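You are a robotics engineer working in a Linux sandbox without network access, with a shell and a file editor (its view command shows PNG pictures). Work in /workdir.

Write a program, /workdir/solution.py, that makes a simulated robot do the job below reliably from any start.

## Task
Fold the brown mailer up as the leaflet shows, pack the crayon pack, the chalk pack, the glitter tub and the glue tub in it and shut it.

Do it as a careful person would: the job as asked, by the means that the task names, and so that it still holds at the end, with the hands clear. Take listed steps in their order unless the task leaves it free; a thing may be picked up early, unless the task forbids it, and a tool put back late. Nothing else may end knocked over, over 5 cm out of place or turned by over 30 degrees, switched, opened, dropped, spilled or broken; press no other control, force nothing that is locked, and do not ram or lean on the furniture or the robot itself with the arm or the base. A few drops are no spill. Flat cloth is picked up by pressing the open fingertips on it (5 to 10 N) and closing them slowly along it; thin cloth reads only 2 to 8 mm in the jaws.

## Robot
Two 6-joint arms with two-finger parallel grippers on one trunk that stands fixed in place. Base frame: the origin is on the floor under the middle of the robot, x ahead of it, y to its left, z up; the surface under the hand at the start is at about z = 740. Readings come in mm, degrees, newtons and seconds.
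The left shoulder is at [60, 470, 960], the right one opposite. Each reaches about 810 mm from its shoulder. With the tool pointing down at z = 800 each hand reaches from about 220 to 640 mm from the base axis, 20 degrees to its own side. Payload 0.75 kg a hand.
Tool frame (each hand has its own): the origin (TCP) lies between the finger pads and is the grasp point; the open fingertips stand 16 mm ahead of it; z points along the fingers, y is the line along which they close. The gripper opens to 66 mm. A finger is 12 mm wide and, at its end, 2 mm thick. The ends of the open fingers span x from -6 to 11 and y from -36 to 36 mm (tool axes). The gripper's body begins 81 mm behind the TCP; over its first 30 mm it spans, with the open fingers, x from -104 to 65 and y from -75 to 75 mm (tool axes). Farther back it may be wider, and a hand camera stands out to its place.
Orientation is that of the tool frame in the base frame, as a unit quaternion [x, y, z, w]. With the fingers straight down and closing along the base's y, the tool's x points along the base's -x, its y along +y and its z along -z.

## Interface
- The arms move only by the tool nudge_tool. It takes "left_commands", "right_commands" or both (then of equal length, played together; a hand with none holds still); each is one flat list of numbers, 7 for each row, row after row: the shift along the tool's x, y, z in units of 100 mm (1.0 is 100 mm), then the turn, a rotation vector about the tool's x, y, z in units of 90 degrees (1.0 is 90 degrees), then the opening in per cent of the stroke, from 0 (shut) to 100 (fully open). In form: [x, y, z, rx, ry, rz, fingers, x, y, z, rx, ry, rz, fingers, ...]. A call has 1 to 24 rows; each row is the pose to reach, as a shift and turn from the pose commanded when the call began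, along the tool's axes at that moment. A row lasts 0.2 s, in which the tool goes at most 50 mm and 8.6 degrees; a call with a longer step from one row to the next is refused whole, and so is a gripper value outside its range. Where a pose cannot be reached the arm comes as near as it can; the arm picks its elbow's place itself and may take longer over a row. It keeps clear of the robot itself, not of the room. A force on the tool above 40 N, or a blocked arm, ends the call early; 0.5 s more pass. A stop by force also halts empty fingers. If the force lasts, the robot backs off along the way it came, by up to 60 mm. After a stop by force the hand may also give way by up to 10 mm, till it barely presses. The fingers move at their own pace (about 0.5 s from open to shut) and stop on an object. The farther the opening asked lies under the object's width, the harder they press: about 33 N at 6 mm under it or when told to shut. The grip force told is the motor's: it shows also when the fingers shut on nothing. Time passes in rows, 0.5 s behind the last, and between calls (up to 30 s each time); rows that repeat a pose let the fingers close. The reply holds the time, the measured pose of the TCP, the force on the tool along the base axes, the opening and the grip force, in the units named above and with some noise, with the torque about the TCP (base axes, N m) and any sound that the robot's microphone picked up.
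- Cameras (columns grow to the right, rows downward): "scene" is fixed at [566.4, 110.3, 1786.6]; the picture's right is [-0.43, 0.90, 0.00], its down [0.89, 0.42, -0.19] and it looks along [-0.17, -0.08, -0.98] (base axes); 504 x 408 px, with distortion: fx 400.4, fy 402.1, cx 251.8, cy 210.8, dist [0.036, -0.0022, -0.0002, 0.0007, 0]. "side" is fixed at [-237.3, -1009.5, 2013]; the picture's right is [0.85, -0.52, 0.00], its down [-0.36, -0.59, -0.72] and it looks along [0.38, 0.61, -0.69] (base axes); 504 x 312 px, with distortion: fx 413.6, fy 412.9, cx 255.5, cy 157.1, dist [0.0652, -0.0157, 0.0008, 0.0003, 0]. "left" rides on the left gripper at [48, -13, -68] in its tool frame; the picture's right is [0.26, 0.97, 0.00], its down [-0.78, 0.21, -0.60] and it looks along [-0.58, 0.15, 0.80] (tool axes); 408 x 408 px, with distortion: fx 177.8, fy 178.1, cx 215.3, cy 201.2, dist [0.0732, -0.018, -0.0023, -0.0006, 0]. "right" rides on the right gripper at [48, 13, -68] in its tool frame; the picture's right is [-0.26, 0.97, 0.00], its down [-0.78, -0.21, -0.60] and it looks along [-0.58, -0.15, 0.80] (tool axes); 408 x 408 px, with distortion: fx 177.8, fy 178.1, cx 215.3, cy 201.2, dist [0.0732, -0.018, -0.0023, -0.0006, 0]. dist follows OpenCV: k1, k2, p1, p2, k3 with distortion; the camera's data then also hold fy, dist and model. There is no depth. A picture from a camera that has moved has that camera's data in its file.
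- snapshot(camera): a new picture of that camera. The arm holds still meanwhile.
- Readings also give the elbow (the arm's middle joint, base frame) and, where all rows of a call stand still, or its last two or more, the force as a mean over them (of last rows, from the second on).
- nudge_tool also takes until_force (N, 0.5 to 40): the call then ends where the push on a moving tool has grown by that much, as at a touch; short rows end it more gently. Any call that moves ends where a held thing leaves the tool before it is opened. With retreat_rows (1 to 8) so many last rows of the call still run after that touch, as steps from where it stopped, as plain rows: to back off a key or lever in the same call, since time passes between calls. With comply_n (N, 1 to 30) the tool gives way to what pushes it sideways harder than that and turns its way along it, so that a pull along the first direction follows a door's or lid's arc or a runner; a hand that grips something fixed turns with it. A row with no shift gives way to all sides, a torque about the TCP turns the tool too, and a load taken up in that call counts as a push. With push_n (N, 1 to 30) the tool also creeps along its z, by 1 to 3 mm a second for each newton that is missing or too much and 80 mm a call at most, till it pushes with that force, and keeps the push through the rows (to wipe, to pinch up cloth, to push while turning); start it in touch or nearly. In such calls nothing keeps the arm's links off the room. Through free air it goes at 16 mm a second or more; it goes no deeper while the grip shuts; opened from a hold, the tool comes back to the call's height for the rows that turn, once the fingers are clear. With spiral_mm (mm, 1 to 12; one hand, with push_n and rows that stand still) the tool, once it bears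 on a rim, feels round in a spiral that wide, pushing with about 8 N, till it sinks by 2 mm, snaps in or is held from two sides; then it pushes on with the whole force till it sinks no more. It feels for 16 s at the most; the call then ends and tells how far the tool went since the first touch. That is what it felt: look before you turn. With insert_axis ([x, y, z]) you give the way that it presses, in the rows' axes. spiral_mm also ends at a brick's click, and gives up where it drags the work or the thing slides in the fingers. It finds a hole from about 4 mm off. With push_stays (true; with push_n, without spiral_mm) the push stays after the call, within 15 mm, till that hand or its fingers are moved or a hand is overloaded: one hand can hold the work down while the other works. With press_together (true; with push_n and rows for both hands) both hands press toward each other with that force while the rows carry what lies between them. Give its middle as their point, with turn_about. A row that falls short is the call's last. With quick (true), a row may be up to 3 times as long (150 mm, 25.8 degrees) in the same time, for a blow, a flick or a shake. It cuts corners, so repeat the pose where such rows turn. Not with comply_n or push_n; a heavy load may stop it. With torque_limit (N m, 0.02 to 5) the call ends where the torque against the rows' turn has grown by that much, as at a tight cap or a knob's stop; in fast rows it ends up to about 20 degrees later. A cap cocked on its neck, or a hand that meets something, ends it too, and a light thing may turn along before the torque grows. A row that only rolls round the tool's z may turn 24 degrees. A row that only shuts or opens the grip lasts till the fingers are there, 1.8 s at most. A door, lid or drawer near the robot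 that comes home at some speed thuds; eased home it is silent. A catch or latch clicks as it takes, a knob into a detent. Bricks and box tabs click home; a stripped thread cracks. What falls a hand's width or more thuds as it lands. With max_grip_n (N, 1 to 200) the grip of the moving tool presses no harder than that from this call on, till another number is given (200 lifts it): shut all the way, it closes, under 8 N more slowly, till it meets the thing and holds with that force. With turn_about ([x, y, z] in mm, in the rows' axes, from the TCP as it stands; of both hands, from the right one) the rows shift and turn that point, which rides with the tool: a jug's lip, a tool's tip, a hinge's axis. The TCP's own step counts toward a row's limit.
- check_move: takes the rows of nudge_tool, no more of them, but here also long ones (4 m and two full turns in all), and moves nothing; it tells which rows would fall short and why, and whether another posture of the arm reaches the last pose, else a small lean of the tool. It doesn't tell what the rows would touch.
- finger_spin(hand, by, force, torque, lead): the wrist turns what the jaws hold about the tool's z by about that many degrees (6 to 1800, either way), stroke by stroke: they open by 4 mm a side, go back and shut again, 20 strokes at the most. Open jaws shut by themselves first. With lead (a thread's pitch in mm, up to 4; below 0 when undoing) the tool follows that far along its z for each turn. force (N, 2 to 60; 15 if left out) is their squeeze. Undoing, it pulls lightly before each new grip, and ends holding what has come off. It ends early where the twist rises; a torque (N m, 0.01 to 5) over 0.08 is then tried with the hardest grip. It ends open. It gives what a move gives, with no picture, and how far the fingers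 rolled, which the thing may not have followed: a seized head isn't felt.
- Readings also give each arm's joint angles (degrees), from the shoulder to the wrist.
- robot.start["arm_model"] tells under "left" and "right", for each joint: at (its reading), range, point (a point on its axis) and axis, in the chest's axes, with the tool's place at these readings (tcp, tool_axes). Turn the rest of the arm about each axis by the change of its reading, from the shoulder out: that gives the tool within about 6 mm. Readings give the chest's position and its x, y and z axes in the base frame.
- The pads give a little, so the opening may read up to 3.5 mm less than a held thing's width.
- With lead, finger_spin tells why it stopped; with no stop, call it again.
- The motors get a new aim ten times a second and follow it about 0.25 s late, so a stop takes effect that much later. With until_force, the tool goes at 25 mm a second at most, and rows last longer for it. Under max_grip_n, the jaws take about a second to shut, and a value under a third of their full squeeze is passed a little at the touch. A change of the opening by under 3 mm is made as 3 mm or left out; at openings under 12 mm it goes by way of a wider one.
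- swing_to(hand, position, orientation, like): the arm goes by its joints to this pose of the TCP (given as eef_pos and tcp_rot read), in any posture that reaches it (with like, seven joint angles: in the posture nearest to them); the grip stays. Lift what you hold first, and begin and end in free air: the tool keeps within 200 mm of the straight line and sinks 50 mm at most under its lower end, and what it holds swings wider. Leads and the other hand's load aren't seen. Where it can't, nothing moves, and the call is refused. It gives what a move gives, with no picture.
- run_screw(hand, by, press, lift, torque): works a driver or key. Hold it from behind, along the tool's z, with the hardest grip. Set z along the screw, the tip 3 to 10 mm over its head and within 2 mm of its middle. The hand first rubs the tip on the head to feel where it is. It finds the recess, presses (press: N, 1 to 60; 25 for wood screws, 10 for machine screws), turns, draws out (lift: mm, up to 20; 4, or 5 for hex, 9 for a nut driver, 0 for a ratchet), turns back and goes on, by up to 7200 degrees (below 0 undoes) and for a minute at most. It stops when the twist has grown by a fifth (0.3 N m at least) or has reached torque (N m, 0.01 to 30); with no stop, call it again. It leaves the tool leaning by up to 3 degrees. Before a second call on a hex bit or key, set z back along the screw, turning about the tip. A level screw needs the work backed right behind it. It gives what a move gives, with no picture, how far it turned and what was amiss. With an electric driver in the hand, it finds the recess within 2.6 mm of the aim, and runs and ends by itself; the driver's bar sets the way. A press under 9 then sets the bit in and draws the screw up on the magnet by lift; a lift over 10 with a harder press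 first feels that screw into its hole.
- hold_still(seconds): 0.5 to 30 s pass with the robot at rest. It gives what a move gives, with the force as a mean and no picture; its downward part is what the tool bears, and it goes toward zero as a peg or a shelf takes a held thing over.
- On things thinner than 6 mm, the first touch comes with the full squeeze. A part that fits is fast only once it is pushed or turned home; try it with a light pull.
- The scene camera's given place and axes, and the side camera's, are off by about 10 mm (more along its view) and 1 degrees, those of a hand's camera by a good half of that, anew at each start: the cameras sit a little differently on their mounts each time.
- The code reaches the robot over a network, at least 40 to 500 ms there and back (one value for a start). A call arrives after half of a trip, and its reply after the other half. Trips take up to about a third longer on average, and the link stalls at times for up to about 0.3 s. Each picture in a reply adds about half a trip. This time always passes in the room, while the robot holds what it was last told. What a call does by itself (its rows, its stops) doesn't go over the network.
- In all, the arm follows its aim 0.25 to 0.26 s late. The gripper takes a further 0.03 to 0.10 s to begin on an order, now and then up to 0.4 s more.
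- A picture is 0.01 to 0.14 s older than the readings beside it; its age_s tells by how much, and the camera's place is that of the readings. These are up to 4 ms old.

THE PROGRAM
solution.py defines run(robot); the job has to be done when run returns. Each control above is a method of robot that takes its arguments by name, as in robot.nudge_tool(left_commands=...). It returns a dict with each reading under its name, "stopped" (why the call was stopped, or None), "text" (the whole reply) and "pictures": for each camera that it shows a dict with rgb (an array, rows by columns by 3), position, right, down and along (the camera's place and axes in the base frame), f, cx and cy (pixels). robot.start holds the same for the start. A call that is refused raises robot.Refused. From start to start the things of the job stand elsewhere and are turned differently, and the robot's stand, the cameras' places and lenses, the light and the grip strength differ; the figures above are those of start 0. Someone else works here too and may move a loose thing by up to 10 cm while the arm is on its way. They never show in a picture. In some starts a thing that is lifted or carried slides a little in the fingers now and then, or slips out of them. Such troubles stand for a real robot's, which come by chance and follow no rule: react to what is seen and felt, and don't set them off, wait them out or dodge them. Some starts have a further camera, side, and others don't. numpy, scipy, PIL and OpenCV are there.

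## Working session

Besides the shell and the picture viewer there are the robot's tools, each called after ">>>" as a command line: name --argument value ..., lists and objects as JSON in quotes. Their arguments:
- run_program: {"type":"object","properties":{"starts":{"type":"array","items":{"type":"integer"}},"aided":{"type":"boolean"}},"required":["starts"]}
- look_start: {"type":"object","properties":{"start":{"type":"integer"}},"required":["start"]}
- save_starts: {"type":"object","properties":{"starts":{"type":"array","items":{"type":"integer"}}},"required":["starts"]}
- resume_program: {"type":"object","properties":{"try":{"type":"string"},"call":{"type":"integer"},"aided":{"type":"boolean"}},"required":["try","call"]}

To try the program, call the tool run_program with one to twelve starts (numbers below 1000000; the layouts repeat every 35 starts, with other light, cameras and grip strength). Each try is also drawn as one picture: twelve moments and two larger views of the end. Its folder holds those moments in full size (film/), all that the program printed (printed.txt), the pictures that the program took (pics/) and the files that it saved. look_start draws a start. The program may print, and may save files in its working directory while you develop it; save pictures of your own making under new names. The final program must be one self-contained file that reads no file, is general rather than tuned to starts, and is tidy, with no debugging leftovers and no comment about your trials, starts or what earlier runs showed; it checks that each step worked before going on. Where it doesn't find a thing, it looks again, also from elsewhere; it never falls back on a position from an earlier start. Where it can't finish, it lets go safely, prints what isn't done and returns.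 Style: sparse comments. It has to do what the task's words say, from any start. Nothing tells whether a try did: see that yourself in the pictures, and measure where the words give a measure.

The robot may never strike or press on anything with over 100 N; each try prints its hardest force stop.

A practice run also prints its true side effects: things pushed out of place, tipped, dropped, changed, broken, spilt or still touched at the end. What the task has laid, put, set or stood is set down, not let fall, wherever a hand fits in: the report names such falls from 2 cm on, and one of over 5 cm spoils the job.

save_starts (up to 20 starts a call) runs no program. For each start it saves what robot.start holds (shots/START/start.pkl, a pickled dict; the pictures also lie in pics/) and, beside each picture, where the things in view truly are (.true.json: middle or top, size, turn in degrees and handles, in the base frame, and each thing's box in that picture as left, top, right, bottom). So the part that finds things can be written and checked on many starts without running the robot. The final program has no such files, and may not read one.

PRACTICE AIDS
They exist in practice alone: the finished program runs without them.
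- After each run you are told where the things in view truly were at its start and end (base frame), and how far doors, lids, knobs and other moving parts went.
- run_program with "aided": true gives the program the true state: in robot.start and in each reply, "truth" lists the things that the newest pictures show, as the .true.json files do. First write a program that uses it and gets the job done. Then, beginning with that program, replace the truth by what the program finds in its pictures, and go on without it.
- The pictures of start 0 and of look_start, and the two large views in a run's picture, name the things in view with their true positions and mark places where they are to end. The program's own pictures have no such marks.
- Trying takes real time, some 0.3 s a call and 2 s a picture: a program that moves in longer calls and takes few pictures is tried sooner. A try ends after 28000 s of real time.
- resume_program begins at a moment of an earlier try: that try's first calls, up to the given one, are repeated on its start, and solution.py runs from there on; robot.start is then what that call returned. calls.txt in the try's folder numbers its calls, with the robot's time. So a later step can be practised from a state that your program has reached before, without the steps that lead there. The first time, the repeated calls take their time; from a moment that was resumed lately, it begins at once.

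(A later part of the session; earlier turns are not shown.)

```bash
cd /workdir && cat src/core.py
```

```text
"""Fold a roll-end mailer, pack four things from the tray into it and shut it.

Lengths are in mm and angles in degrees. The mailer's frame has u to its right,
v from its front wall toward the lid and w up.
"""
from itertools import product

import cv2
import numpy as np
from scipy.ndimage import map_coordinates
from scipy.spatial.transform import Rotation

TABLE = 740.0
OPEN = 66.0
UP = np.array([0.0, 0.0, 1.0])
DOWN = np.diag([-1.0, 1.0, -1.0])
UPPER_ARM, FOREARM, HAND = 305.9, 300.0, 199.7
JOINT_LOW = np.array([-170, -100, 8, -170, 6, -171])
JOINT_HIGH = np.array([170, 68.5, 174, 170, 124, 171])
FRICTION_LAG = np.array([0.1, 0.62, 0.4, 0.1, 0.1, 0.1])
JOINT_STIFFNESS = np.array([69, 265, 260, 60, 115, 60.0])
NO_LOAD = np.zeros(3)


def block(*spans):
    steps = [np.linspace(a, b, int((b - a) / 24) + 2) for a, b in spans]
    return np.stack(np.meshgrid(*steps), -1).reshape(-1, 3)


BODY = np.vstack([block((-28, 28), (-75, 75), (-110, -78)), block((28, 68), (-25, 25), (-95, -68)),
                  block((-125, -28), (-22, 22), (-150, -97)), block((-35, 35), (-30, 30), (-230, -110))])
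FINGER = np.array([(x, y, 16 - h) for h in range(0, 75, 12) for x in (-0.7 - 0.365 * h, 9.3 + 0.2 * h)
                   for y in (0.1 * h, np.interp(h, (0, 36, 56, 76), (2.3, 18, 25, 28)))])


class Failed(Exception):
    pass


# ---------------------------------------------------------------- geometry

def unit(v):
    v = np.asarray(v, float)
    return v / np.linalg.norm(v)


def sin(a):
    return np.sin(np.radians(a))


def cos(a):
    return np.cos(np.radians(a))


def heading(v):
    return np.degrees(np.arctan2(v[1], v[0]))


def wrap(a, period=360):
    return (a + period / 2) % period - period / 2


def spin(vector):
    return cv2.Rodrigues(np.radians(np.asarray(vector, float)))[0]


def rot(axis, angle):
    return spin(unit(axis) * angle)


def turn_between(a, b):
    return Rotation.from_matrix(b @ a.T).as_rotvec(degrees=True)


def tool_axes(along, closing):
    z = unit(along)
    x = unit(np.cross(closing, z))
    return np.column_stack([x, np.cross(z, x), z])


def fingertip(side=0, width=0.0):
    """The end of one finger's pad (side +-1), or the point between both, in the tool frame."""
    return np.array([4.3, side * width / 2, 16.0])


def hand_points(poses, width):
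    finger = FINGER + [0, width / 2, 0]
    points = np.vstack([BODY, finger, finger * [1, -1, 1]])
    return np.vstack([p + points @ axes.T for p, axes, *_ in poses])


def put(local, point, axes):
    """The tool pose that brings a point of the tool frame to a point of the room."""
    return np.asarray(point, float) - axes @ local, axes


# ---------------------------------------------------------------- arms

class Arm:
    """One arm. Poses are true ones: the calibration and the joints' lag are allowed for here."""

    def __init__(self, name, reply):
        self.name = name
        self.sign = -1 if name == "left" else 1
        self.shoulder = np.array([60.0, -470.0 * self.sign, 960.0])
        self.cal = np.zeros(12)
        self.mount = np.zeros(6)
        self.lag = np.column_stack([FRICTION_LAG, np.zeros(6)])
        self.lag_cov = np.array([np.diag([0.25 * b, 0.3]) ** 2 for b in FRICTION_LAG])
        self.drag = np.zeros(6)
        self.opening = OPEN
        self.read(reply)
        self.restart()

    def read(self, reply):
        get = lambda key: np.array(reply[f"{self.name}_{key}"], float)
        self.q = get("joint angles")[[0, 1, 3, 4, 5, 6]]
        self.reading = get("eef_pos"), Rotation.from_quat(get("tcp_rot")).as_matrix()
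        self.force = get("wrist_force")
        self.width = float(get("grip_width"))
        self.squeeze = float(get("grip_force"))

    def restart(self):
        self.sent, self.aim, self.load = self.reading, self.pose, NO_LOAD
        self.drag[:] = 0
        self.lag[:, 1] = 0
        self.lag_cov[:, 1, 1] += 0.25

    @property
    def pose(self):
        return self.correct(self.q, *self.reading, self.cal)

    def tip(self, side=0):
        p, axes = self.pose
        return p + axes @ fingertip(side, self.width)

    def forward(self, q):
        out = np.array([cos(q[0]), self.sign * sin(q[0]), 0])
        upper = out * sin(q[1] + 11.3) + UP * cos(q[1] + 11.3)
        fore = out * sin(q[1] + q[2]) + UP * cos(q[1] + q[2])
        pitch = spin(self.sign * fore * q[3]) @ [-out[1], out[0], 0]
        z = spin(pitch * q[4]) @ fore
        y = spin(self.sign * z * q[5]) @ pitch
        return self.shoulder + UPPER_ARM * upper + FOREARM * fore + HAND * z, tool_axes(z, y)

    def inverse(self, p, axes):
        z = axes[:, 2]
        d = p - HAND * z - self.shoulder
        span = np.linalg.norm(d)
        if not 60 < span < 603:
            return None
        corner = lambda a, b: np.degrees(np.arccos((a * a + span * span - b * b) / (2 * a * span)))
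        swept = lambda a, b, about: np.degrees(np.arctan2(np.cross(a, b) @ about, a @ b))
        out = unit([d[0], d[1], 0])
        slope = np.degrees(np.arccos(d[2] / span))
        upper, lower = slope - corner(UPPER_ARM, FOREARM) - 11.3, slope + corner(FOREARM, UPPER_ARM)
        fore = out * sin(lower) + UP * cos(lower)
        pitch = unit(np.cross(fore, z))
        return np.array([self.sign * heading(d), upper, lower - upper,
                         swept(np.cross(UP, out), pitch, self.sign * fore), swept(fore, z, pitch),
                         swept(pitch, axes[:, 1], self.sign * z)])

    def correct(self, q, p, axes, cal):
        """Where a frame on the hand truly is, given where the motors read it."""
        (p0, a0), (p1, a1), base = self.forward(q), self.forward(q + cal[:6]), spin(cal[9:])
        change = a1 @ a0.T
        return self.shoulder + cal[6:9] + base @ (p1 + change @ (p - p0) - self.shoulder), base @ change @ axes

    def solve(self, p, axes, margin=0):
        base = spin(-self.cal[9:])
        q = self.inverse(self.shoulder + base @ (p - self.shoulder - self.cal[6:9]), base @ axes)
        if q is None:
            return None
        q -= self.cal[:6]
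        return q if np.all((q > JOINT_LOW + margin) & (q < JOINT_HIGH - margin)) else None

    def room(self, poses):
        """How far the worst of these poses is from a joint's limit or the robot's plate; below 0 it won't do."""
        worst = np.inf
        for p, axes, *_ in poses:
            q = self.solve(p, axes)
            if q is None:
                return -1
            body = p + BODY @ axes.T
            plate = np.maximum(body[:, 0] - 186, body[:, 2] - 842).min()
            worst = min(worst, (q - JOINT_LOW).min(), (JOINT_HIGH - q).min(), plate)
        return worst

    def loaded(self, p, axes, load, margin=-1.5):
        """The joints' aim that holds a pose while the fingertips push with a force."""
        q = self.solve(p, axes, margin)
        if q is None or not load.any():
            return q
        tips = np.array([a + b @ fingertip() for a, b in map(self.forward, q + np.vstack([np.zeros(6), 0.01 * np.eye(6)]))])
        levers = (tips[1:] - tips[0]) / 1000 / np.radians(0.01)
        return q + np.degrees(levers @ load / JOINT_STIFFNESS)

    def commands(self, rows):
        """The poses to command, each led by the joints' friction lag, so that the hand follows the rows."""
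        last, drag, out = self.loaded(*self.aim, self.load, -5), self.drag, []
        for p, axes, opening, load in rows:
            q = self.loaded(p, axes, load)
            if q is None:
                raise Failed(f"the {self.name} hand cannot reach {np.round(p)}")
            if last is not None:
                drag = np.clip(drag + (q - last) / 0.15, -1, 1)
            last = q
            out.append((*self.forward(q + self.lag[:, 0] * drag - self.lag[:, 1]), opening, drag))
        return out

    def learn_lag(self, travel):
        sent, reached = self.inverse(*self.sent), self.inverse(*self.reading)
        if sent is None or reached is None or np.abs(reached - sent).max() > 3:
            return
        for j, error in enumerate(reached - sent):
            cov, h = self.lag_cov[j], np.array([-self.drag[j], 1.0])
            cov[1, 1] += (0.05 + min(0.3, 0.0015 * travel)) ** 2
            gain = cov @ h / (h @ cov @ h + 0.1 ** 2)
            self.lag[j] += gain * (error - h @ self.lag[j])
            cov -= np.outer(gain, h @ cov)

    def polar(self, p, axes):
        d = p - HAND * axes[:, 2] - self.shoulder
        local = rot(UP, -heading(d)) @ axes
        across = np.cross(-UP, local[:, 2])
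        size = max(np.linalg.norm(across), 1e-9)
        lean = across / size * np.degrees(np.arctan2(size, -local[2, 2]))
        twist = heading((spin(-lean) @ local @ DOWN)[:, 0])
        return np.array([heading(d), np.hypot(d[0], d[1]), p[2], lean[0], lean[1], twist])

    def unpolar(self, c):
        axes = rot(UP, c[0]) @ spin([c[3], c[4], 0]) @ rot(UP, c[5]) @ DOWN
        rise, radius = c[2] - HAND * axes[2, 2] - self.shoulder[2], c[1]
        while True:
            p = self.shoulder + rot(UP, c[0]) @ [radius, 0, rise] + HAND * axes[:, 2]
            if radius < c[1] - 60 or self.solve(p, axes) is not None:
                return p, axes
            radius -= 3

    def route(self, goal, height=0, opening=None, start=None):
        """Waypoints up to a height, round the shoulder and down to the goal."""
        start, end = self.polar(*(start or self.aim)), self.polar(*goal[:2])
        above = [np.r_[c[:2], max(c[2], height), c[3:]] for c in (start, end)]
        way = []
        for a, b in ((start, above[0]), above, (above[1], end)):
            shift = np.linalg.norm(self.unpolar(b)[0] - self.unpolar(a)[0])
            swing = abs(b[0] + b[5] - a[0] - a[5]) + np.linalg.norm(b[3:5] - a[3:5])
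            n = int(np.ceil(max(shift / 36, swing / 7) - 0.01))
            way += [(*self.unpolar(a + (b - a) * i / n), opening, NO_LOAD) for i in range(1, n + 1)]
        return way[:-1] + [(*goal[:2], opening, NO_LOAD)]


def subdivide(start, way, step, turn):
    """Rows along waypoints (position, axes[, opening[, load]]); what is left out or None stays as it was."""
    p, axes, opening, load = start
    rows = []
    for waypoint in way:
        p1, axes1, opening1, load1 = (*waypoint, None, None)[:4]
        opening, load1 = opening if opening1 is None else opening1, load if load1 is None else load1
        swing = turn_between(axes, axes1)
        n = max(1, int(np.ceil(max(np.linalg.norm(p1 - p) / step, np.linalg.norm(swing) / turn,
                                   np.linalg.norm(load1 - load) / 5))))
        rows += [(p + (p1 - p) * t, spin(swing * t) @ axes, opening, load + (load1 - load) * t)
                 for t in np.arange(1, n + 1) / n]
        p, axes, load = p1, axes1, load1
    return rows


class Rig:
    def __init__(self, robot):
        self.robot = robot
        self.left, self.right = Arm("left", robot.start), Arm("right", robot.start)
        self.arms = self.left, self.right

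    def nudge(self, **arguments):
        reply = self.robot.nudge_tool(**arguments)
        for arm in self.arms:
            arm.read(reply)
        return reply

    def anchor(self, arm):
        """Nudges are relative to the last command: make that a known pose again. Needs free air."""
        p, axes = arm.sent
        q = arm.q
        reply = self.robot.swing_to(hand=arm.name, position=p.tolist(), like=[*q[:2], 0.0, *q[2:]],
                                    orientation=Rotation.from_matrix(axes).as_quat().tolist())
        arm.read(reply)

    def snapshot(self, camera):
        return self.robot.snapshot(camera=camera)["pictures"][camera]

    def move(self, ways, step=42, turn=8, hold=1, free=False, **options):
        """Play waypoints for one arm or both. Returns False on a force stop."""
        rows = {arm: subdivide((*arm.aim, arm.opening, arm.load), way, step, turn) for arm, way in ways.items()}
        orders = {arm: self.within_limits(arm, rows[arm]) for arm in rows}
        count = max(map(len, orders.values())) + hold
        for order in orders.values():
            order += order[-1:] * (count - len(order))
        origin = {arm: arm.aim[0] for arm in rows}
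        size = int(np.ceil(count / np.ceil(count / 24)))
        for first in range(0, count, size):
            batch = {arm: order[first:first + size] for arm, order in orders.items()}
            reply = self.nudge(**{f"{arm.name}_commands": self.encode(arm, batch[arm]) for arm in batch}, **options)
            for arm, order in batch.items():
                arm.sent, arm.opening, arm.drag, arm.aim, arm.load = order[-1][:2], *order[-1][2:]
            if reply["stopped"] or "approached as far as" in reply["text"]:
                for arm in batch:
                    arm.restart()
                return False
        if free:
            for arm in rows:
                arm.learn_lag(np.linalg.norm(arm.aim[0] - origin[arm]))
        return True

    @staticmethod
    def within_limits(arm, rows):
        last, out = (*arm.sent, arm.opening, NO_LOAD), []
        for row, (p, axes, opening, drag) in zip(rows, arm.commands(rows)):
            out += [(*piece[:3], drag, row[:2], row[3]) for piece in subdivide(last, [(p, axes, opening)], 49, 8.5)]
            last = p, axes, opening, NO_LOAD
        return out

    @staticmethod
    def encode(arm, order):
        p0, axes0 = arm.sent
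        return [float(x) for p, axes, opening, *_ in order
                for x in (*axes0.T @ (p - p0) / 100, *axes0.T @ turn_between(axes0, axes) / 90, 100 * opening / OPEN)]

    def travel(self, goals, height=0, opening=None):
        ways = {arm: arm.route(goal, height, opening) for arm, goal in goals.items()}
        if not self.move(ways, hold=3, free=True):
            raise Failed("a hand was stopped on its way")

    def settle(self, arm, tolerance=0.8, tries=3):
        goal = arm.aim
        for _ in range(tries):
            if np.linalg.norm(arm.pose[0] - goal[0]) < tolerance:
                break
            arm.aim = arm.pose
            self.move({arm: [goal]}, hold=2, free=True)

    def shift(self, arm, by, opening=None, **options):
        return self.move({arm: [(arm.aim[0] + by, arm.aim[1], opening)]}, **options)

    def grip(self, arm, opening, rows=4, **options):
        return self.move({arm: [(*arm.aim, opening)]}, hold=rows, **options)
```

```bash
cd /workdir && cat src/prim.py && cat exp.py
```

```text
class Section:
    """The upright plane across a crease. Angles rise from the table outside the crease and go on over it."""

    def __init__(self, box, u, v, out, flip=None, lean=0):
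        self.origin, self.out, self.lean = box(u, v, HALF_THICK), box.axes @ [*out, 0], lean
        self.flip = flip or (1 if np.cross(self.out, UP) @ (self.origin - [60, 470, 0]) < 0 else -1)

    def way(self, angle):
        return self.out * cos(angle) + UP * sin(angle)

    def at(self, *links):
        return self.origin + sum(length * self.way(angle) for length, angle in zip(links[::2], links[1::2]))

    def push(self, down, inward=0):
        return -down * UP - inward * self.out

    def hand(self, point, angle, width=0, finger=0, load=NO_LOAD):
        """The hand pointing back along an angle, with its inner (+1) or outer (-1) fingertip at a point."""
        axes = tool_axes(-self.way(angle), self.way(angle + 90) * self.flip) @ spin([0, self.lean, 0])
        point = point + 4 * sin(abs(self.lean)) * self.way(angle)
        return (*put(fingertip(finger * self.flip, width), point, axes), width, load)


def slot_pose(m, s, lean, w):
    along = -UP * cos(lean) - m.u * sin(lean)
    axes = tool_axes(along, m.v)
    if axes[2, 0] > 0: axes = tool_axes(along, -m.v)
    return put(np.array([8.0, 0, 16.5]), m(95 * s, 0, w), axes)


def carry(job, A, x, y, yaw):
    b = job.box
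    places = lambda b: [Mailer(b.x + (x - b.x) * t, b.y + (y - b.y) * t, b.yaw + (yaw - b.yaw) * t, b.angles) for t in np.linspace(0, 1, 7)]
    room, s, lean = max((A.room([slot_pose(m, s, lean, 2) for m in places(b)]), s, lean) for s in (1, -1) for lean in (20, -20))
    job.travel({A: slot_pose(b, s, lean, 70)}, TABLE + 130, OPEN)
    print('carry', room, s, lean, job.refit(job.look(A))[::2]); b = job.box
    job.move({A: [slot_pose(b, s, lean, 8)]}, step=14, hold=2, free=True); job.settle(A)
    job.move({A: [(*slot_pose(b, s, lean, 0.5), OPEN, -4 * UP)]}, step=3, hold=1)
    job.grip(A, 20, rows=2, max_grip_n=12); w0 = A.width
    job.move({A: [(*slot_pose(m, s, lean, 0), None, -6 * UP) for m in places(b)]}, step=20, turn=6, hold=2); w = A.width
    job.grip(A, 46, rows=2, max_grip_n=200); job.move({A: [(A.aim[0] + UP * 70, A.aim[1], None, NO_LOAD)]})
    sync(job, 'left', 'scene', tag='carried w %.1f %.1f' % (w0, w))
    if abs(wrap(job.box.yaw - yaw)) > 6: carry(job, A, x, y, yaw)


def prise(job, A, where, length, grip, tilt, gap=2.5, flip=None, look=True):
    s = Section(job.box, *where, flip)
    inside = 66 - gap - length
    hand = lambda d, w, t, width, load=NO_LOAD: s.hand(s.at(-d, 0, w, 90), 88.1 + t, width, 1, load)
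    job.travel({A: hand(inside, 70, 0, 66)[:2]}, TABLE + 110, OPEN)
    if look: print(job.refit(job.look(A))[::2])
    s = Section(job.box, *where, flip)
    force = 16 + grip
    job.move({A: [hand(inside, 7, 0, 66)]}, step=14, hold=2, free=True); job.settle(A)
    job.move({A: [hand(inside, 1.5, 0, 66), hand(inside, 1.5, 0, 66, s.push(14, 2))]}, step=3, hold=2)
    down = 14 + force - A.force[2]; print('bears %.1f' % A.force[2])
    load = s.push(down, 0.2 * force)
    job.move({A: [hand(inside, 1.5, 0, 66, s.push(down, 0.09 * force))]}, hold=0)
    target = 66 - gap - 10 - tilt / 8
    job.grip(A, target, rows=6, max_grip_n=grip)
    w = A.width
    inside = -(A.tip(s.flip) - s.origin) @ s.out
    show(job, A, 'closed %.1f' % inside, s.flip)
    job.move({A: [(*hand(inside, 1.5, t, w)[:2], target, load) for t in np.linspace(0, tilt, 8)]}, step=20, turn=8, hold=0); show(job, A, 'tilt', s.flip)
    truth(job, A.name)
    wide = min(OPEN, A.width + 7)
    p, axes = hand(inside, 1.5, tilt - 8, wide)[:2]
    job.move({A: [(p, axes, wide, s.push(down / 2)), (p, axes, wide, NO_LOAD), (p - 25 * axes[:, 2], axes), hand(inside + 10, 70, 15, wide)]}, step=14, turn=7, hold=1, max_grip_n=200)


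def clasp(job, A, s, grip=20, down=12):
    """Close the upright hand on a flap that stands a little off the table, which stands it up between the fingers."""
    hand = lambda w, width, load=NO_LOAD: s.hand(s.at(-2, 0, w, 90), 88 if width > 20 else 90, width, 1, load)
    job.travel({A: hand(45, 66)[:2]}, 0, OPEN)
    job.move({A: [hand(7, 66)]}, step=14, hold=2, free=True); job.settle(A)
    job.move({A: [hand(1.5, 66), hand(1.5, 66, s.push(down))]}, step=3, hold=0)
    job.move({A: [hand(1.5, w, s.push(down)) for w in (62, 58, 54, 48, 42, 36, 30, 24, 18, 13)]}, hold=0, max_grip_n=grip); show(job, A, 'closing', s.flip); truth(job, A.name)
    job.move({A: [(*hand(1.5, 3)[:2], 0, s.push(down))]}, hold=3, max_grip_n=200); show(job, A, 'clasped', s.flip); truth(job, A.name)


def scoop(job, A, s, angle, length):
    depth = length * sin(angle) - 3.5
    low = lambda d, w: s.hand(s.at(length * cos(angle) - d, 0, w, 90), 44, 30, -1)
    job.go(A, low(-14, 12), 30); job.settle(A)
    job.move({A: [low(-6, 0.5), low(depth, 0.5)]}, step=6, hold=1)
    r = length - 1.4 * depth - 2
    job.move({A: [(*s.hand(s.at(r, angle + 8), 44, 12)[:2], 12), s.hand(s.at(r, 40), 44, 0)]}, step=3, hold=3, max_grip_n=200)
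    return r


def swing(s, r, a0, a1, stiffness):
    way = []
    for a in np.linspace(a0, a1, int(abs(a1 - a0) / 7) + 2):
        down = stiffness * np.interp(a, (40, 65, 90, 180), (0.2, 0.35, 1, 1))
        way.append(s.hand(s.at(r, a), a + 3, 0, 0, s.push(down, 0.28 * down)))
    return way


def kept_clear(m):
    """The mailer, moved out from the robot's stand if it would touch it."""
    axes, origins = m.frames()
    near = min((o + corner @ a[:, :2].T)[:, 0].min() for a, o, (corner, *_) in zip(axes, origins, SIDES))
    return m.moved(max(0, 126 - near))


def haul(job, A, x, y, yaw, lift=2):
    b = job.box
    p, axes = b.local(A.aim[0]), b.axes.T @ A.aim[1]
    n = int(abs(yaw - b.yaw) / 8) + 3
    places = [kept_clear(b.moved((x - b.x) * t, (y - b.y) * t, (yaw - b.yaw) * t)) for t in np.arange(1, n + 1) / n]
    way = [(m(*p) + lift * UP, m.axes @ axes, None, NO_LOAD) for m in places]
    job.move({A: [(A.aim[0] + lift * UP, A.aim[1], None, NO_LOAD)] + way + [(places[-1](*p), way[-1][1])]}, step=25, turn=7, hold=2)
    job.box = places[-1]


def fork(job, A, s, angle, r, top=62, width=36):
    job.go(A, s.hand(s.at(top + 22, angle), angle + 3, width), width)
    job.move({A: [s.hand(s.at(r, angle), angle + 3, width)]}, step=22, hold=2, free=True)
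    job.grip(A, 0, rows=3, max_grip_n=200)


def unfork(job, A, back=75, width=30):
    p, axes = A.aim
    job.move({A: [(p, axes, width, NO_LOAD)] * 3 + [(p - back * axes[:, 2], axes)]}, step=25, hold=0)


def pin_pose(m, side, u, v, w, lean=42):
    axes = tool_axes(-UP * cos(lean) - side * m.u * sin(lean), m.v)
    if axes[2, 0] > 0:
        axes = axes @ spin([0, 0, 180])
    return put(np.array([9.3, 0, 16]), m(side * u, v, w), axes)


def pin(job, A, side, u, v, w=3, force=14, width=60):
    job.go(A, pin_pose(job.box, side, u, v, w + 30), width)
    job.move({A: [pin_pose(job.box, side, u, v, w + 6)]}, step=14, hold=2, free=True); job.settle(A, 1.5)
    job.move({A: [pin_pose(job.box, side, u, v, w - 1), (*pin_pose(job.box, side, u, v, w - 1), None, -force * UP)]}, step=3, hold=1)


def unpin(job, A):
    p, axes = A.aim
    job.move({A: [(p, axes, None, NO_LOAD), (p + 15 * UP, axes), (p + 15 * UP - 130 * axes[:, 2], axes)]}, step=30, hold=0)


def ear_way(m, side, end, flip, swivel, most, r=38, h=25):
    """The shut fingers' way in behind an ear and round its crease; end is -1 at the front wall and 1 at the back."""
    s, sense = Section(m, side * 103.3, 0, (side * cos(swivel), sin(swivel)), flip), np.sign(most)
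    wall, now = m.angles["front" if end < 0 else "back"], m.angles["front ear" if end < 0 else "back ear", side]
    wall = max(wall, 80) if most < 0 else wall
    up, inward = end * m.v * cos(wall) + UP * sin(wall), UP * cos(wall) - end * m.v * sin(wall)
    way = lambda a: side * m.u * cos(a) + inward * sin(a)
    spot = lambda a, off=6.5: m(100 * side, 61.5 * end, HALF_THICK) + r * way(a) + h * up - sense * off * way(a + 90)
    hand = lambda point, a, push=0: s.hand(point, np.interp(abs(a), (0, 60), (38, 42)), 0, 0, sense * push * way(a + 90))
    behind = spot(0, 26 + 55 * sin(max(0, -now)))
    return ([hand(behind + 50 * s.way(38), 0), hand(behind, 0)], [hand(spot(a), a, 1.5) for a in np.linspace(0, most, 12)],
            [hand(spot(a), a) for a in np.linspace(most - 15 * sense, 72 * sense, 4)] + [hand(spot(72 * sense) + 60 * s.way(42), 72)])


def roll_spot(s, outer, inner, r, off=0):
    return s.at(63, outer, 6.8, outer + inner / 10, r, outer + inner, off, outer + inner - 90)


def raise_way(s, r):
    pose = lambda a, b: s.hand(roll_spot(s, a, b, r), a + b + 3, 0)
    return ([pose(0, b) for b in (95, 105)] + [pose(a, np.interp(a, (0, 25, 50, 85), (112, 102, 86, 57))) for a in np.linspace(0, 85, 11)],
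            [pose(a, np.interp(a, (45, 85), (82, 57))) for a in np.linspace(77, 45, 5)])


def lid_way(box, r, flip):
    s = Section(box, 0, 61.5, (0, 1), flip)
    pose = lambda a, h, n=0: s.hand(s.at(183, a, r, h, -1.5 if n else 0, 90), h + 3, 0, 0, s.push(n))
    up = [pose(a, np.interp(a, (0, 60, 98), (80, 84, 96))) for a in range(7, 92, 7)] + [pose(98, 96, 8)]
    over = [pose(a, np.interp(a, (98, 152), (96, 138)), np.interp(a, (98, 120, 150), (8, 5, 3))) for a in range(104, 153, 6)]
    back = [pose(a, np.interp(a, (80, 152), (90, 138))) for a in range(144, 79, -8)]
    return up, over, back


def places_between(b, x, y, yaw):
    n = int(abs(yaw - b.yaw) / 8) + 3
    return [kept_clear(b.moved((x - b.x) * t, (y - b.y) * t, (yaw - b.yaw) * t)) for t in np.arange(n + 1) / n]


def tow(job, A, x, y, yaw, r=36):
    """Move the mailer by its front wall."""
    b, wall = job.box, job.box.angles["front"]
    section = lambda m, flip, lean: Section(m, 0, -61.5, (0, -1), flip, lean)
    held = lambda s: s.hand(s.at(r, 88), 89)
    def merit(flip, lean):
        s = section(b, flip, lean)
        return min(20, A.room([s.hand(s.at(84, wall), 85)] + [held(section(m, flip, lean)) for m in places_between(b, x, y, yaw)])) - abs(lean) / 10
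    room, flip, lean = max((merit(flip, lean), flip, lean) for flip in (1, -1) for lean in (0, 15, -15, 30, -30))
    print('tow', room, flip, lean)
    s = section(b, flip, lean)
    job.go(A, s.hand(s.at(88, wall), 85, 50), 50)
    job.move({A: [s.hand(s.at(r + 2, wall), 85, 50)]}, step=22, hold=1, free=True)
    job.move({A: [(*held(s)[:2], 0)]}, step=4, hold=3, max_grip_n=200)
    haul(job, A, x, y, yaw)
    unfork(job, A, 60, 44)


def press_way(s, r, start, end, tilts):
    """The shut fingers' way that folds a raised panel flat from outside, and lets it come back."""
    hand = lambda a, off=4: s.hand(s.at(r, a, off, a - 90), np.interp(a, *tilts), 0)
    p, axes = hand(start, 24)[:2]
    back = [hand(a) for a in np.arange(end - 10, 74, -12)] + [hand(72, 12)]
    return ([(p - 40 * axes[:, 2], axes), hand(start, 24)] + [hand(a) for a in np.linspace(start, end, 14)],
            back + [(back[-1][0] - 50 * back[-1][1][:, 2], back[-1][1])])


def press(job, A, where, r, start, end, tilts, flips=(1, -1), leans=(0, 20, -20, 35, -35)):
    ways = {(flip, lean): press_way(Section(job.box, *where, flip, lean), r, start, end, tilts) for flip in flips for lean in leans}
    room, key = max((min(15, A.room(sum(way, []))) - abs(key[1]) / 10, key) for key, way in ways.items())
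    print('press', room, key)
    down, back = ways[key]
    return down, back


def corner_way(s, reach=25, r=42):
    """The fingers across the rolled wall's corner: one holds the outer wall up, the other turns the inner wall down."""
    def hand(outer, inner):
        low = s.at(r, outer, 2, outer - 90)
        high = s.at(63, outer, 6.8, outer + np.interp(inner, (130, 180), (5, 80)), reach, outer + inner, 2, outer + inner - 90)
        across = high - low
        return s.hand(low, np.degrees(np.arctan2(-across @ s.out, across[2])), min(OPEN, np.linalg.norm(across)), -1, s.push(0, 2))
    rise = [s.hand(s.at(r + 6, a, off, a - 90), 40, OPEN, -1, s.push(0, max(0, a - 45) / 20)) for a, off in ((36, 10), (45, 2), (60, 2), (75, 2), (89, 2))]
    p, axes = rise[0][:2]
    return [(p - 70 * axes[:, 2], axes)] + rise, [hand(89, b) for b in range(90, 181, 10)]


def merit(arm, box, poses):
    """How well these poses keep off the joints' limits, and the hand's body off the mailer."""
    room = arm.room(poses)
    return room if room < 0 else min(15, room, box.distance(np.vstack([p + BODY @ axes.T for p, axes, *_ in poses])) - 6)


def fold_ear(job, A, side, end, most=140, repeats=0):
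    ways = {(flip, swivel): ear_way(job.box, side, end, flip, swivel, most) for flip in (1, -1) for swivel in (0, 10, -10, 20, -20, 30, -30)}
    score, key = max((merit(A, job.box, sum(way, [])) - abs(key[1]) / 10, key) for key, way in ways.items())
    print('ear', side, end, round(score), key)
    into, fold, out = ways[key]
    job.go(A, into[0], 0)
    again = fold[-1:] * 2 + fold[-2:-6:-1] + fold[-4:]
    job.move({A: into[1:] + fold + again * repeats + fold[-1:] * 3 + out}, step=16, hold=0)
    job.box = job.box.bent({("front ear" if end < 0 else "back ear", side): 68 * np.sign(most)})


def stand_front(job, A, r=40):
    s = Section(job.box, 30, -61.5, (0, -1))
    wall = job.box.angles["front"]
    job.go(A, s.hand(s.at(88, wall), 85, 50), 50)
    job.move({A: [s.hand(s.at(r + 2, wall), 85, 50)]}, step=22, hold=1, free=True)
    job.move({A: [s.hand(s.at(r, 93), 92, 0)]}, step=4, hold=3, max_grip_n=200)
    unfork(job, A, 60, 44)


def hold_back(job, A, side, r=45):
    s = Section(job.box, 116 * side, 61.5, (0, 1), side, -58)
    wall = job.box.angles["back"]
    p, axes = s.hand(s.at(r, wall), 88)[:2]
    job.go(A, (p - 62 * axes[:, 2], axes), 60)
    job.move({A: [(p, axes)]}, step=22, hold=2, free=True)
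    job.move({A: [s.hand(s.at(r, a), 90, w) for a, w in zip(np.linspace(wall, 90, 6), (44, 34, 26, 18, 12, 0))]}, hold=3, max_grip_n=200)
    job.box = job.box.bent({"back": 90})
def experiment(job, tag):
    L, R = job.arms
    job.anchor(L)
    if tag == 'back up':
        job.anchor(R)
        tow(job, L, 410, 222, -88); sync(job, 'left', 'scene', tag='towed')
        pin(job, R, 1, 170, 0)
        for end in (-1, 1):
            fold_ear(job, L, -1, end, -130); sync(job, 'left', 'scene', tag='set')
        unpin(job, R); job.park(R, height=0)
        sync(job, 'left', 'scene', tag='free'); ckpt(job, 'propped')
        tow(job, L, 392, 215, 87)
        sync(job, 'left', 'scene', tag='turned'); ckpt(job, 'turned')
        pin(job, R, -1, 140, 0); sync(job, 'right', 'left', 'scene', tag='pinned')
        prise(job, L, (173.1, 0, (1, 0)), 59.2, 11, 42, flip=-1)
        sync(job, 'left', 'scene', tag='prised'); ckpt(job, 'B prised')
```

```bash
cd /workdir && cat src/see.py src/task.py
```

```text
# ---------------------------------------------------------------- the mailer's shape

def mirrored(half):
    return half + [(-u, v) for u, v in half[::-1]]


def cut_panels():
    """name: (parent, a point on the crease, the flat panel's way out from it, convex outline)"""
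    tuck = [(86.3, 244.3), (86.3, 279), (81, 292.5), (67, 298.7)]
    panels = {
        "floor": (None, (0, 61.5), (0, -1), mirrored([(103.3, -62.5), (103.3, 62.5)])),
        "front": ("floor", (0, -61.5), (0, -1), mirrored([(100, -124), (100, -61.5)])),
        "back": ("floor", (0, 61.5), (0, 1), mirrored([(100, 61.5), (100, 124.6)])),
        "lid": ("back", (0, 124.6), (0, 1), mirrored([(92, 124.6), (92, 244.3)])),
        "tuck": ("lid", (0, 244.3), (0, 1), mirrored(tuck)),
    }
    ear = [(100, 65), (155.5, 65), (155.5, 106), (131, 119.7), (100, 122)]
    wing = [(92, 126.5), (103, 130), (115, 136.5), (133, 158), (144.3, 178), (144.3, 217.3), (92, 235.3)]
    for s in (1, -1):
        for name, parent, u, outline in (
                ("outer", "floor", 103.3, [(103.3, -62.7), (166.3, -62.7), (166.3, 62.7), (103.3, 62.7)]),
                ("top", ("outer", s), 166.3, [(166.3, -58.5), (173.1, -58.4), (173.1, 58.4), (166.3, 58.5)]),
                ("inner", ("top", s), 173.1, [(173.1, -58.4), (232.3, -55.8), (232.3, 55.8), (173.1, 58.4)]),
                ("front ear", "front", 100, [(a, -b) for a, b in ear[::-1]]),
                ("back ear", "back", 100, ear),
                ("wing", "lid", 92, wing)):
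            panels[name, s] = parent, (s * u, 0), (s, 0), [(s * a, b) for a, b in outline[::s]]
    return panels


PANELS = cut_panels()
NAMES = list(PANELS)
HALF_THICK = 1.5


def panel_sides(outline):
    a = np.array(outline, float)
    along = np.roll(a, -1, 0) - a
    length = np.linalg.norm(along, axis=1)
    along /= length[:, None]
    return a, along, np.column_stack([along[:, 1], -along[:, 0]]), length


SIDES = [panel_sides(PANELS[name][3]) for name in NAMES]


def edge_samples(spacing=6):
    """Rows of panel, u, v, outward u, outward v, and whether the edge is a slot's."""
    rows = []
    for index, (name, sides) in enumerate(zip(NAMES, SIDES)):
        for corner, along, out, length in zip(*sides):
            n = int((length - 3) / spacing)
            for t in (np.arange(n) + 0.5) / max(n, 1) * (length - 3) + 1.5:
                u, v = corner + along * t
                notch = name == "front" and abs(u) < 13 and v < -120
                tab = abs(u) > 232 and 20 < abs(v) < 46
                if not notch and not tab:
                    rows.append((index, u, v, *out, 0))
    rows += [(0, s * u, t * v, s * d, 0, 1) for s in (1, -1) for t in (1, -1)
             for u, d in ((92.7, 1), (97.3, -1)) for v in (24, 30, 36, 42)]
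    return np.array(rows)


SAMPLES = edge_samples()


class Mailer:
    def __init__(self, x, y, yaw, angles=None, z=TABLE):
        self.x, self.y, self.yaw, self.z = x, y, yaw, z
        self.angles = dict(angles or dict.fromkeys(NAMES, 0.0))
        self.axes = rot(UP, yaw)
        self.u, self.v = self.axes[:, 0], self.axes[:, 1]

    def __call__(self, u, v, w=0.0):
        return np.array([self.x, self.y, self.z]) + self.axes @ [u, v, w]

    def local(self, point):
        return (np.asarray(point) - self(0, 0)) @ self.axes

    def moved(self, dx=0, dy=0, turn=0, dz=0):
        return Mailer(self.x + dx, self.y + dy, self.yaw + turn, self.angles, self.z + dz)

    def bent(self, angles):
        return Mailer(self.x, self.y, self.yaw, {**self.angles, **angles}, self.z)

    def frames(self):
        """For each panel, the turn and shift from the flat blank's (u, v, 0) to the room."""
        out = {None: (self.axes, self(0, 0, HALF_THICK))}
        for name, (parent, (u, v), (du, dv), _) in PANELS.items():
            axes, origin = out[parent]
            fold, pivot = spin(np.array([dv, -du, 0]) * self.angles[name]), np.array([u, v, 0.0])
            out[name] = axes @ fold, origin + axes @ (pivot - fold @ pivot)
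        return np.array([out[n][0] for n in NAMES]), np.array([out[n][1] for n in NAMES])

    def point(self, name, u, v, w=0.0):
        axes, origins = self.frames()
        return origins[NAMES.index(name)] + axes[NAMES.index(name)] @ [u, v, w]

    def distance(self, points):
        """How near the points come to the card."""
        nearest = np.inf
        for axes, origin, (corner, _, normal, _) in zip(*self.frames(), SIDES):
            local = (points - origin) @ axes
            beside = np.maximum((local[:, :2] @ normal.T - (corner * normal).sum(1)).max(1), 0)
            nearest = min(nearest, np.hypot(beside, local[:, 2]).min())
        return nearest - HALF_THICK

    def hits(self, eye, points):
        """How far along each ray (1 at its point) each panel is met; inf where it is missed."""
        out = []
        for axes, origin, (corner, _, normal, _) in zip(*self.frames(), SIDES):
            start, ray = (eye - origin) @ axes, (points - eye) @ axes
            t = -start[2] / np.where(np.abs(ray[:, 2]) < 1e-6, 1e-6, ray[:, 2])
            spot = start[:2] + t[:, None] * ray[:, :2]
            inside = (spot @ normal.T - (corner * normal).sum(1) < 0.5).all(1)
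            out.append(np.where(inside & (t > 0), t, np.inf))
        return np.array(out).T


# ---------------------------------------------------------------- pictures

def sample(image, pixels):
    return map_coordinates(image, [pixels[..., 1], pixels[..., 0]], order=1, mode="nearest")


def dot(a, b):
    return (a * b).sum(-1)


class View:
    def __init__(self, picture, arm=None):
        self.picture, self.arm, self.rgb = picture, arm, picture["rgb"]
        self.given = np.array(picture["position"]), np.column_stack([picture[k] for k in ("right", "down", "along")])
        if arm:
            self.q, self.tool = arm.q.copy(), arm.reading
        smooth = cv2.GaussianBlur(self.rgb.astype(np.float32), (0, 0), 0.7)
        self.warmth = np.log((smooth[..., 0] + 8) / (smooth[..., 2] + 8))
        self.light = smooth.mean(2)
        self.pose = self.given

    def placed(self, mount, cal=None):
        """The camera's true pose, for an error of its mount and a calibration of its arm."""
        p, axes = self.given
        if not self.arm:
            return p + mount[:3], spin(mount[3:]) @ axes
        tool = self.tool[1]
        return self.arm.correct(self.q, p + tool @ mount[:3], spin(tool @ mount[3:]) @ axes, cal)

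    def project(self, points, pose=None):
        p, axes = pose or self.pose
        local = (points - p) @ axes
        depth = np.maximum(local[..., 2], 1e-3)
        x, y = np.clip(local[..., 0] / depth, -2, 2), np.clip(local[..., 1] / depth, -2, 2)
        c = self.picture
        k1, k2, p1, p2 = c.get("dist", np.zeros(4))[:4]
        r2 = np.minimum(x * x + y * y, 3.5)
        k = 1 + k1 * r2 + k2 * r2 * r2
        return np.stack([c["f"] * (x * k + 2 * p1 * x * y + p2 * (r2 + 2 * x * x)) + c["cx"],
                         c.get("fy", c["f"]) * (y * k + 2 * p2 * x * y + p1 * (r2 + 2 * y * y)) + c["cy"]], -1)

    def holds(self, pixels, border=3):
        return ((pixels > border) & (pixels < np.array(self.rgb.shape[1::-1]) - 1 - border)).all(-1)

    def from_above(self, image, corner, size, scale, height):
        """An image resampled on a level plane; rows run along x and columns along y."""
        x, y = np.meshgrid(*(c + scale * np.arange(n) for c, n in zip(corner, size)), indexing="ij")
        pixels = self.project(np.stack([x, y, np.full_like(x, height)], -1)).astype(np.float32)
        return cv2.remap(image, pixels[..., 0], pixels[..., 1], cv2.INTER_LINEAR)

    def card_or_table(self):
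        """+1 for card, -1 for the bare table and 0 for anything dark."""
        bright = self.light > 0.38 * np.percentile(self.light, 90)
        counts, edges = np.histogram(self.warmth[bright], 24, (-0.35, 0.25))
        table = edges[np.convolve(counts, [1, 2, 1], "same").argmax()]
        return (np.clip((self.warmth - table - 0.27) / 0.12, -1, 1) * bright).astype(np.float32)


def peaks(strength, offsets, floor):
    """For each row, the place of the highest peak to a fraction of a step, and whether it counts."""
    rows, best = np.arange(len(strength)), strength.argmax(1)
    top = strength[rows, best]
    near = (best[:, None] + np.arange(-3, 4)).clip(0, len(offsets) - 1)
    weight = np.maximum(strength[rows[:, None], near] - 0.5 * top[:, None], 0) + 1e-9
    return dot(weight, offsets[near]) / weight.sum(1), (top > floor) & (best > 0) & (best < len(offsets) - 1)


def image_normals(view, pose, points, tangents):
    pixels = view.project(points, pose)
    along = view.project(points + 0.2 * tangents, pose) - pixels
    return pixels, along[:, ::-1] * [-1, 1] / (np.linalg.norm(along, axis=1, keepdims=True) + 1e-9)


class Outline:
    """The card's edges against the table or the room, as found near where a view should show them."""

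    def __init__(self, view, mailer, reach):
        eye = view.pose[0]
        index = SAMPLES[:, 0].astype(int)
        axes, origins = (a[index] for a in mailer.frames())
        local = np.column_stack([SAMPLES[:, 1:3], np.zeros(len(index))])
        middle = origins + np.einsum("nij,nj->ni", axes, local)
        out, face = np.einsum("nij,nj->ni", axes[:, :, :2], SAMPLES[:, 3:5]), axes[:, :, 2]
        tangent, distance = np.cross(face, out), np.linalg.norm(middle - eye, axis=1)
        across = np.cross(tangent, middle - eye)
        across *= (np.sign(dot(across, out)) / np.linalg.norm(across, axis=1))[:, None]
        local[:, 2] = np.where(dot(across, face) > 0, 1, -1) * np.where(dot(face, eye - middle) * dot(across, face) > 0, 1.5, 0.8)
        points = middle + face * local[:, 2:]
        pixels, normals = image_normals(view, view.pose, points, tangent)
        normals *= np.sign(dot(normals, view.project(points + across) - pixels))[:, None]
        beside = mailer.hits(eye, points + across * (0.8 + 2.5 * distance / view.picture["f"])[:, None])
        slot = SAMPLES[:, 5] > 0
        beside[slot, 0] = np.inf
        self.expected = (np.isinf(beside).all(1) & view.holds(pixels) & (dot(across, out) > 0.12)
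                         & ~(slot & (distance > 2 * view.picture["f"])))
        offsets = np.arange(-reach - 3, reach + 3.1, 0.5)
        line = pixels[self.expected, None] + normals[self.expected, None] * offsets[:, None]
        warmth, light = sample(view.warmth, line), sample(view.light, line)
        clear = (light[:, 12:] > np.maximum(0.7 * light[:, :-12], 40)) & (warmth[:, :-12] - warmth[:, 12:] > 0.16)
        strength = (warmth[:, 4:-8] - warmth[:, 8:-4]) * cv2.dilate(clear.astype(np.uint8), np.ones((1, 5)))
        found, good = peaks(strength * (1 - 0.3 * (offsets[6:-6] / reach) ** 2), offsets[6:-6], 0.08)
        keep = np.flatnonzero(self.expected)[good]
        self.view, self.index, self.local, self.normals = view, index[keep], local[keep], normals[keep]
        self.pixels = pixels[keep] + self.normals * found[good, None]

    def misfit(self, frames, pose):
        points = frames[1][self.index] + np.einsum("nij,nj->ni", frames[0][self.index], self.local)
        return dot(self.view.project(points, pose) - self.pixels, self.normals)


def adjust(misfit, x, spread, scale, rounds=3, noise=0.7):
    """Robust least squares with a prior about zero. Returns the parameters and their deviations."""
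    for _ in range(rounds):
        error = misfit(x)
        slope = np.column_stack([(misfit(x + 0.02 * e) - error) / 0.02 for e in np.eye(len(x))])
        weight = 1 / (1 + (error / scale) ** 2) / noise ** 2
        normal = slope.T @ (slope * weight[:, None]) + np.diag(spread ** -2.0)
        x = x - np.linalg.solve(normal, slope.T @ (weight * error) + x / spread ** 2)
    return x, np.sqrt(np.diag(np.linalg.inv(normal)))


def match_blank(view, yaws, middle, reach, scale=4.0):
    """The flat blank's best place in a view, and the share of its pattern that agrees."""
    half = 100
    steps = half + int(reach / scale)
    corner = np.array(middle[:2]) - steps * scale
    seen = view.from_above(view.card_or_table(), corner, (2 * steps + 1,) * 2, scale, TABLE + 3)
    best = -1, None
    for yaw in yaws:
        shape = np.zeros((2 * half + 1,) * 2, np.uint8)
        for corners, *_ in SIDES:
            spots = corners @ rot(UP, yaw)[:2, :2].T / scale + half
            cv2.fillConvexPoly(shape, np.round(spots[:, ::-1] * 16).astype(np.int32), 1, shift=4)
        ring = np.ones((11, 11))
        pattern = cv2.erode(shape, ring) * -0.6 + 2.0 * shape - cv2.dilate(shape, ring)
        score = cv2.matchTemplate(seen, pattern.astype(np.float32), cv2.TM_CCORR) / np.abs(pattern).sum()
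        i, j = np.unravel_index(score.argmax(), score.shape)
        if score[i, j] > best[0]:
            best = score[i, j], Mailer(*(corner + scale * (np.array([i, j]) + half)), yaw)
    return best[::-1]


def finger_edges(width):
    """Points and directions along the fingers' outlines, in the tool frame."""
    points, tangents = [], []
    for a, b, n in (((16.5, 17.9, -20), (9.7, 3.2, 13.8), 14), ((7.5, 0.05, 16.3), (1, 0.05, 15.8), 5),
                    ((-1.66, 0.34, 12.95), (-23, 6.3, -45), 16)):
        points.append(np.linspace(a, b, n) + [0, width / 2, 0])
        tangents.append(np.tile(unit(np.subtract(b, a)), (n, 1)))
    points, tangents = np.vstack(points), np.vstack(tangents)
    return np.vstack([points, points * [1, -1, 1]]), np.vstack([tangents, tangents * [-1, 1, -1]])


def find_mount(views, width):
    """How a hand camera sits on its gripper, from the open fingers in its pictures."""
    view, light = views[0], np.mean([v.light for v in views], 0)
    (p, axes), (eye, look) = view.tool, view.given
    pose = lambda m: (axes.T @ (eye - p) + m[:3], spin(m[3:]) @ axes.T @ look)
    points, tangents = finger_edges(width)
    normals = image_normals(view, pose(np.zeros(6)), points, tangents)[1]
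    shifts = np.stack(np.meshgrid(*[np.arange(-20, 20.1, 2)] * 3), -1).reshape(-1, 1, 3)
    pixels = view.project(points - shifts, pose(np.zeros(6)))
    contrast = np.clip(sample(light, pixels + 3 * normals) - sample(light, pixels - 3 * normals), -50, 50)
    inside = view.holds(pixels)
    mount = np.r_[shifts[(dot(contrast, inside) / (inside.sum(1) + 15)).argmax(), 0], 0, 0, 0]
    for reach in (10, 6, 3):
        pixels, normals = image_normals(view, pose(mount), points, tangents)
        offsets = np.arange(-reach - 1, reach + 1.1, 0.5)
        profile = sample(light, pixels[:, None] + normals[:, None] * offsets[:, None])
        found, good = peaks(profile[:, 4:] - profile[:, :-4], offsets[2:-2], 12)
        good &= view.holds(pixels)
        misfit = lambda m: (dot(view.project(points, pose(m)) - pixels, normals) - found)[good]
        mount = adjust(misfit, mount, np.array([7, 7, 7, 0.5, 0.5, 0.5]), reach / 4, noise=0.4)[0]
    if (np.abs(misfit(mount)) < 1).sum() < 35:
        raise Failed("a hand camera does not show its fingers")
    return mount


ARM_SPREAD = np.array([1, 1, 1, 2.5, 2.5, 3.5, 4, 4, 2, 0.4, 0.4, 0.1])
SCENE_SPREAD = np.array([10, 10, 15, 1, 1, 1.0])


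def calibrate(arms, scene, views, blank):
    """Fit both arms' errors, the scene camera's and the blank's place to pictures of the flat blank."""
    for arm in arms:
        arm.mount = find_mount([v for v in views if v.arm is arm], arm.width)
    mounts = {arm: arm.mount for arm in arms}
    spread = np.r_[40, 40, 5, SCENE_SPREAD, np.tile(np.r_[ARM_SPREAD, 0.3, 0.3, 0.3, 0.3, 0.3, 0.3], 2)]
    part = {arm: slice(9 + 18 * i, 27 + 18 * i) for i, arm in enumerate(arms)}

    def placed(view, x):
        if not view.arm:
            return view.placed(x[3:9])
        return view.placed(mounts[view.arm] + x[part[view.arm]][12:], x[part[view.arm]][:12])

    def misfit(x):
        frames = blank.moved(*x[:3]).frames()
        return np.concatenate([o.misfit(frames, placed(o.view, x)) for o in outlines])

    x, outlines = np.zeros(len(spread)), []
    for view in [scene] + views:
        view.pose = placed(view, x)
        outlines.append(lock_on(view, blank.moved(*x[:3])))
        x = adjust(misfit, x, spread, 6 if len(outlines) < 7 else 3, rounds=2)[0]
    for reach in (5, 3):
        for view in [scene] + views:
            view.pose = placed(view, x)
        outlines = [Outline(view, blank.moved(*x[:3]), reach) for view in [scene] + views]
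        x = adjust(misfit, x, spread, 0.7)[0]
    frames = blank.moved(*x[:3]).frames()
    for arm in arms:
        agree = [(np.abs(o.misfit(frames, placed(o.view, x))) < 1).sum() for o in outlines if o.view.arm is arm]
        if sum(n > 40 for n in agree) < 3:
            raise Failed(f"the {arm.name} hand's pictures do not agree on the blank")
        arm.cal, arm.mount = x[part[arm]][:12], mounts[arm] + x[part[arm]][12:]
    return x[3:9], blank.moved(*x[:3])


def lock_on(view, blank):
    """The flat blank's edges in a view whose pose is only roughly known."""
    found = match_blank(view, blank.yaw + np.arange(-9, 10, 3), blank(0, 0), 60)[0]
    back = blank.axes @ found.axes.T
    p, axes = blank(0, 0) + back @ (view.pose[0] - found(0, 0)), back @ view.pose[1]
    pose = lambda m: (p + m[:3], spin(m[3:]) @ axes)
    m, frames = np.zeros(6), blank.frames()
    for reach in (10, 7, 5, 3):
        view.pose = pose(m)
        outline = Outline(view, blank, reach)
        m = adjust(lambda m: outline.misfit(frames, pose(m)), m, np.array([10, 10, 10, 2.5, 2.5, 2.5]), reach / 4)[0]
    return outline


# ---------------------------------------------------------------- the job

CLEAR = 1010.0


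class Job(Rig):
    def __init__(self, robot):
        super().__init__(robot)
        self.box = None
        self.scene_mount = np.zeros(6)

    def park(self, *arms, height=CLEAR):
        self.travel({arm: (np.array([250, -600.0 * arm.sign, CLEAR]), DOWN) for arm in arms}, height, OPEN)

    def go(self, arm, pose, opening=None):
        """Travel by the lowest way that keeps clear of the mailer; the hand may back off along itself at each end."""
        opening = arm.opening if opening is None else opening
        start, best = arm.aim, (-np.inf, None)
        behind = lambda pose, d: (pose[0] - d * pose[1][:, 2], pose[1])
        for height, out, into in sorted(product((0, TABLE + 110, TABLE + 190, CLEAR), (0, 70), (0, 70)),
                                        key=lambda c: max(c[0] - TABLE, 0) + c[1] + c[2]):
            between = [behind(start, out)] + arm.route(behind(pose, into), height, start=behind(start, out))
            way = between + [pose][:into]
            gap = self.box.distance(hand_points(between, max(opening, arm.opening))) if arm.room(way[1:]) >= 0 else -np.inf
            if gap > best[0]:
                best = gap, way
            if gap >= 16:
                break
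        if best[0] < 7:
            raise Failed(f"the {arm.name} hand finds no free way")
        if not self.move({arm: [(*w[:2], opening, NO_LOAD) for w in best[1]]}, hold=2, free=True):
            raise Failed("a hand was stopped on its way")

    def look(self, arm=None):
        view = View(self.snapshot(arm.name if arm else "scene"), arm)
        view.pose = view.placed(arm.mount, arm.cal) if arm else view.placed(self.scene_mount)
        return view

    def survey_poses(self, arm, blank):
        """Hand poses of many orientations, each where its camera shows the most of the blank."""
        start = View(self.robot.start["pictures"][arm.name])
        p, axes = Arm(arm.name, self.robot.start).reading
        eye, look = axes.T @ (start.given[0] - p), axes.T @ start.given[1]
        edges = blank(0, 0) + SAMPLES[:, 1:3] @ blank.axes.T[:2]
        for twist, outward, sideways, height in ((0, 5, 0, 170), (-55, 30, 20, 110), (-105, 15, -10, 120),
                                                 (0, 40, -15, 90), (55, 10, -25, 110), (105, 30, 10, 120)):
            best = 0, None
            for x in range(290, 521, 38):
                for y in np.arange(-300, 201, 50) + blank.y:
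                    p = np.array([x, y, TABLE + height])
                    axes = rot(UP, heading(p - arm.shoulder)) @ spin([sideways, -outward, 0]) @ rot(UP, twist) @ DOWN
                    if arm.solve(p, axes, 8) is None or (p - 120 * axes[:, 2])[0] < 250:
                        continue
                    pose = p + axes @ eye, axes @ look
                    seen = start.holds(start.project(edges, pose), 40) & ((edges - pose[0]) @ pose[1][:, 2] > 0)
                    score = seen @ (1 / np.linalg.norm(edges - pose[0], axis=1))
                    if score > best[0]:
                        best = score, (p, axes)
            if best[1]:
                yield best[1]

    def survey(self):
        for arm in self.arms:
            self.anchor(arm)
        self.park(*self.arms)
        scene = self.look()
        blank, score = match_blank(scene, np.arange(-180, 180, 4), (350, 150), 400)
        if score < 0.5:
            raise Failed("the flat mailer is not to be seen")
        views = {arm: [] for arm in self.arms}
        for arm in self.arms:
            for pose in list(self.survey_poses(arm, blank)):
                self.travel({arm: pose}, TABLE + 120)
                views[arm].append(self.look(arm))
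            self.park(arm, height=0)
        self.scene_mount, self.box = calibrate(self.arms, scene, [v for p in zip(*views.values()) for v in p], blank)
        for arm in self.arms:
            arm.aim = arm.pose

    def refit(self, view, hinges=(), reaches=(12, 8, 5, 3), spread=(6, 6, 2), bend=15):
        """Move the mailer's model onto its outline in a view. What the arm is off by there goes into the model."""
        eye, look = view.pose
        centre = view.arm.tip() if view.arm else eye
        start = self.box.moved(dz=TABLE - self.box.z)
        model = lambda x: start.moved(*x[:4]).bent({n: start.angles[n] + d for n, d in zip(hinges, x[7:])})
        pose = lambda x: (centre + spin(x[4:7]) @ (eye - centre), spin(x[4:7]) @ look)
        spread = np.r_[spread, 1.5, 0.5, 0.5, 0.3, [bend] * len(hinges)]
        x = np.zeros(len(spread))
        for reach in reaches:
            view.pose = pose(x)
            outline = Outline(view, model(x), reach)
            misfit = lambda x: outline.misfit(model(x).frames(), pose(x))
            x, deviation = adjust(misfit, x, spread, reach / 4)
        self.box = model(x)
        return x, deviation, int((np.abs(misfit(x)) < 1).sum()), int(outline.expected.sum())
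```

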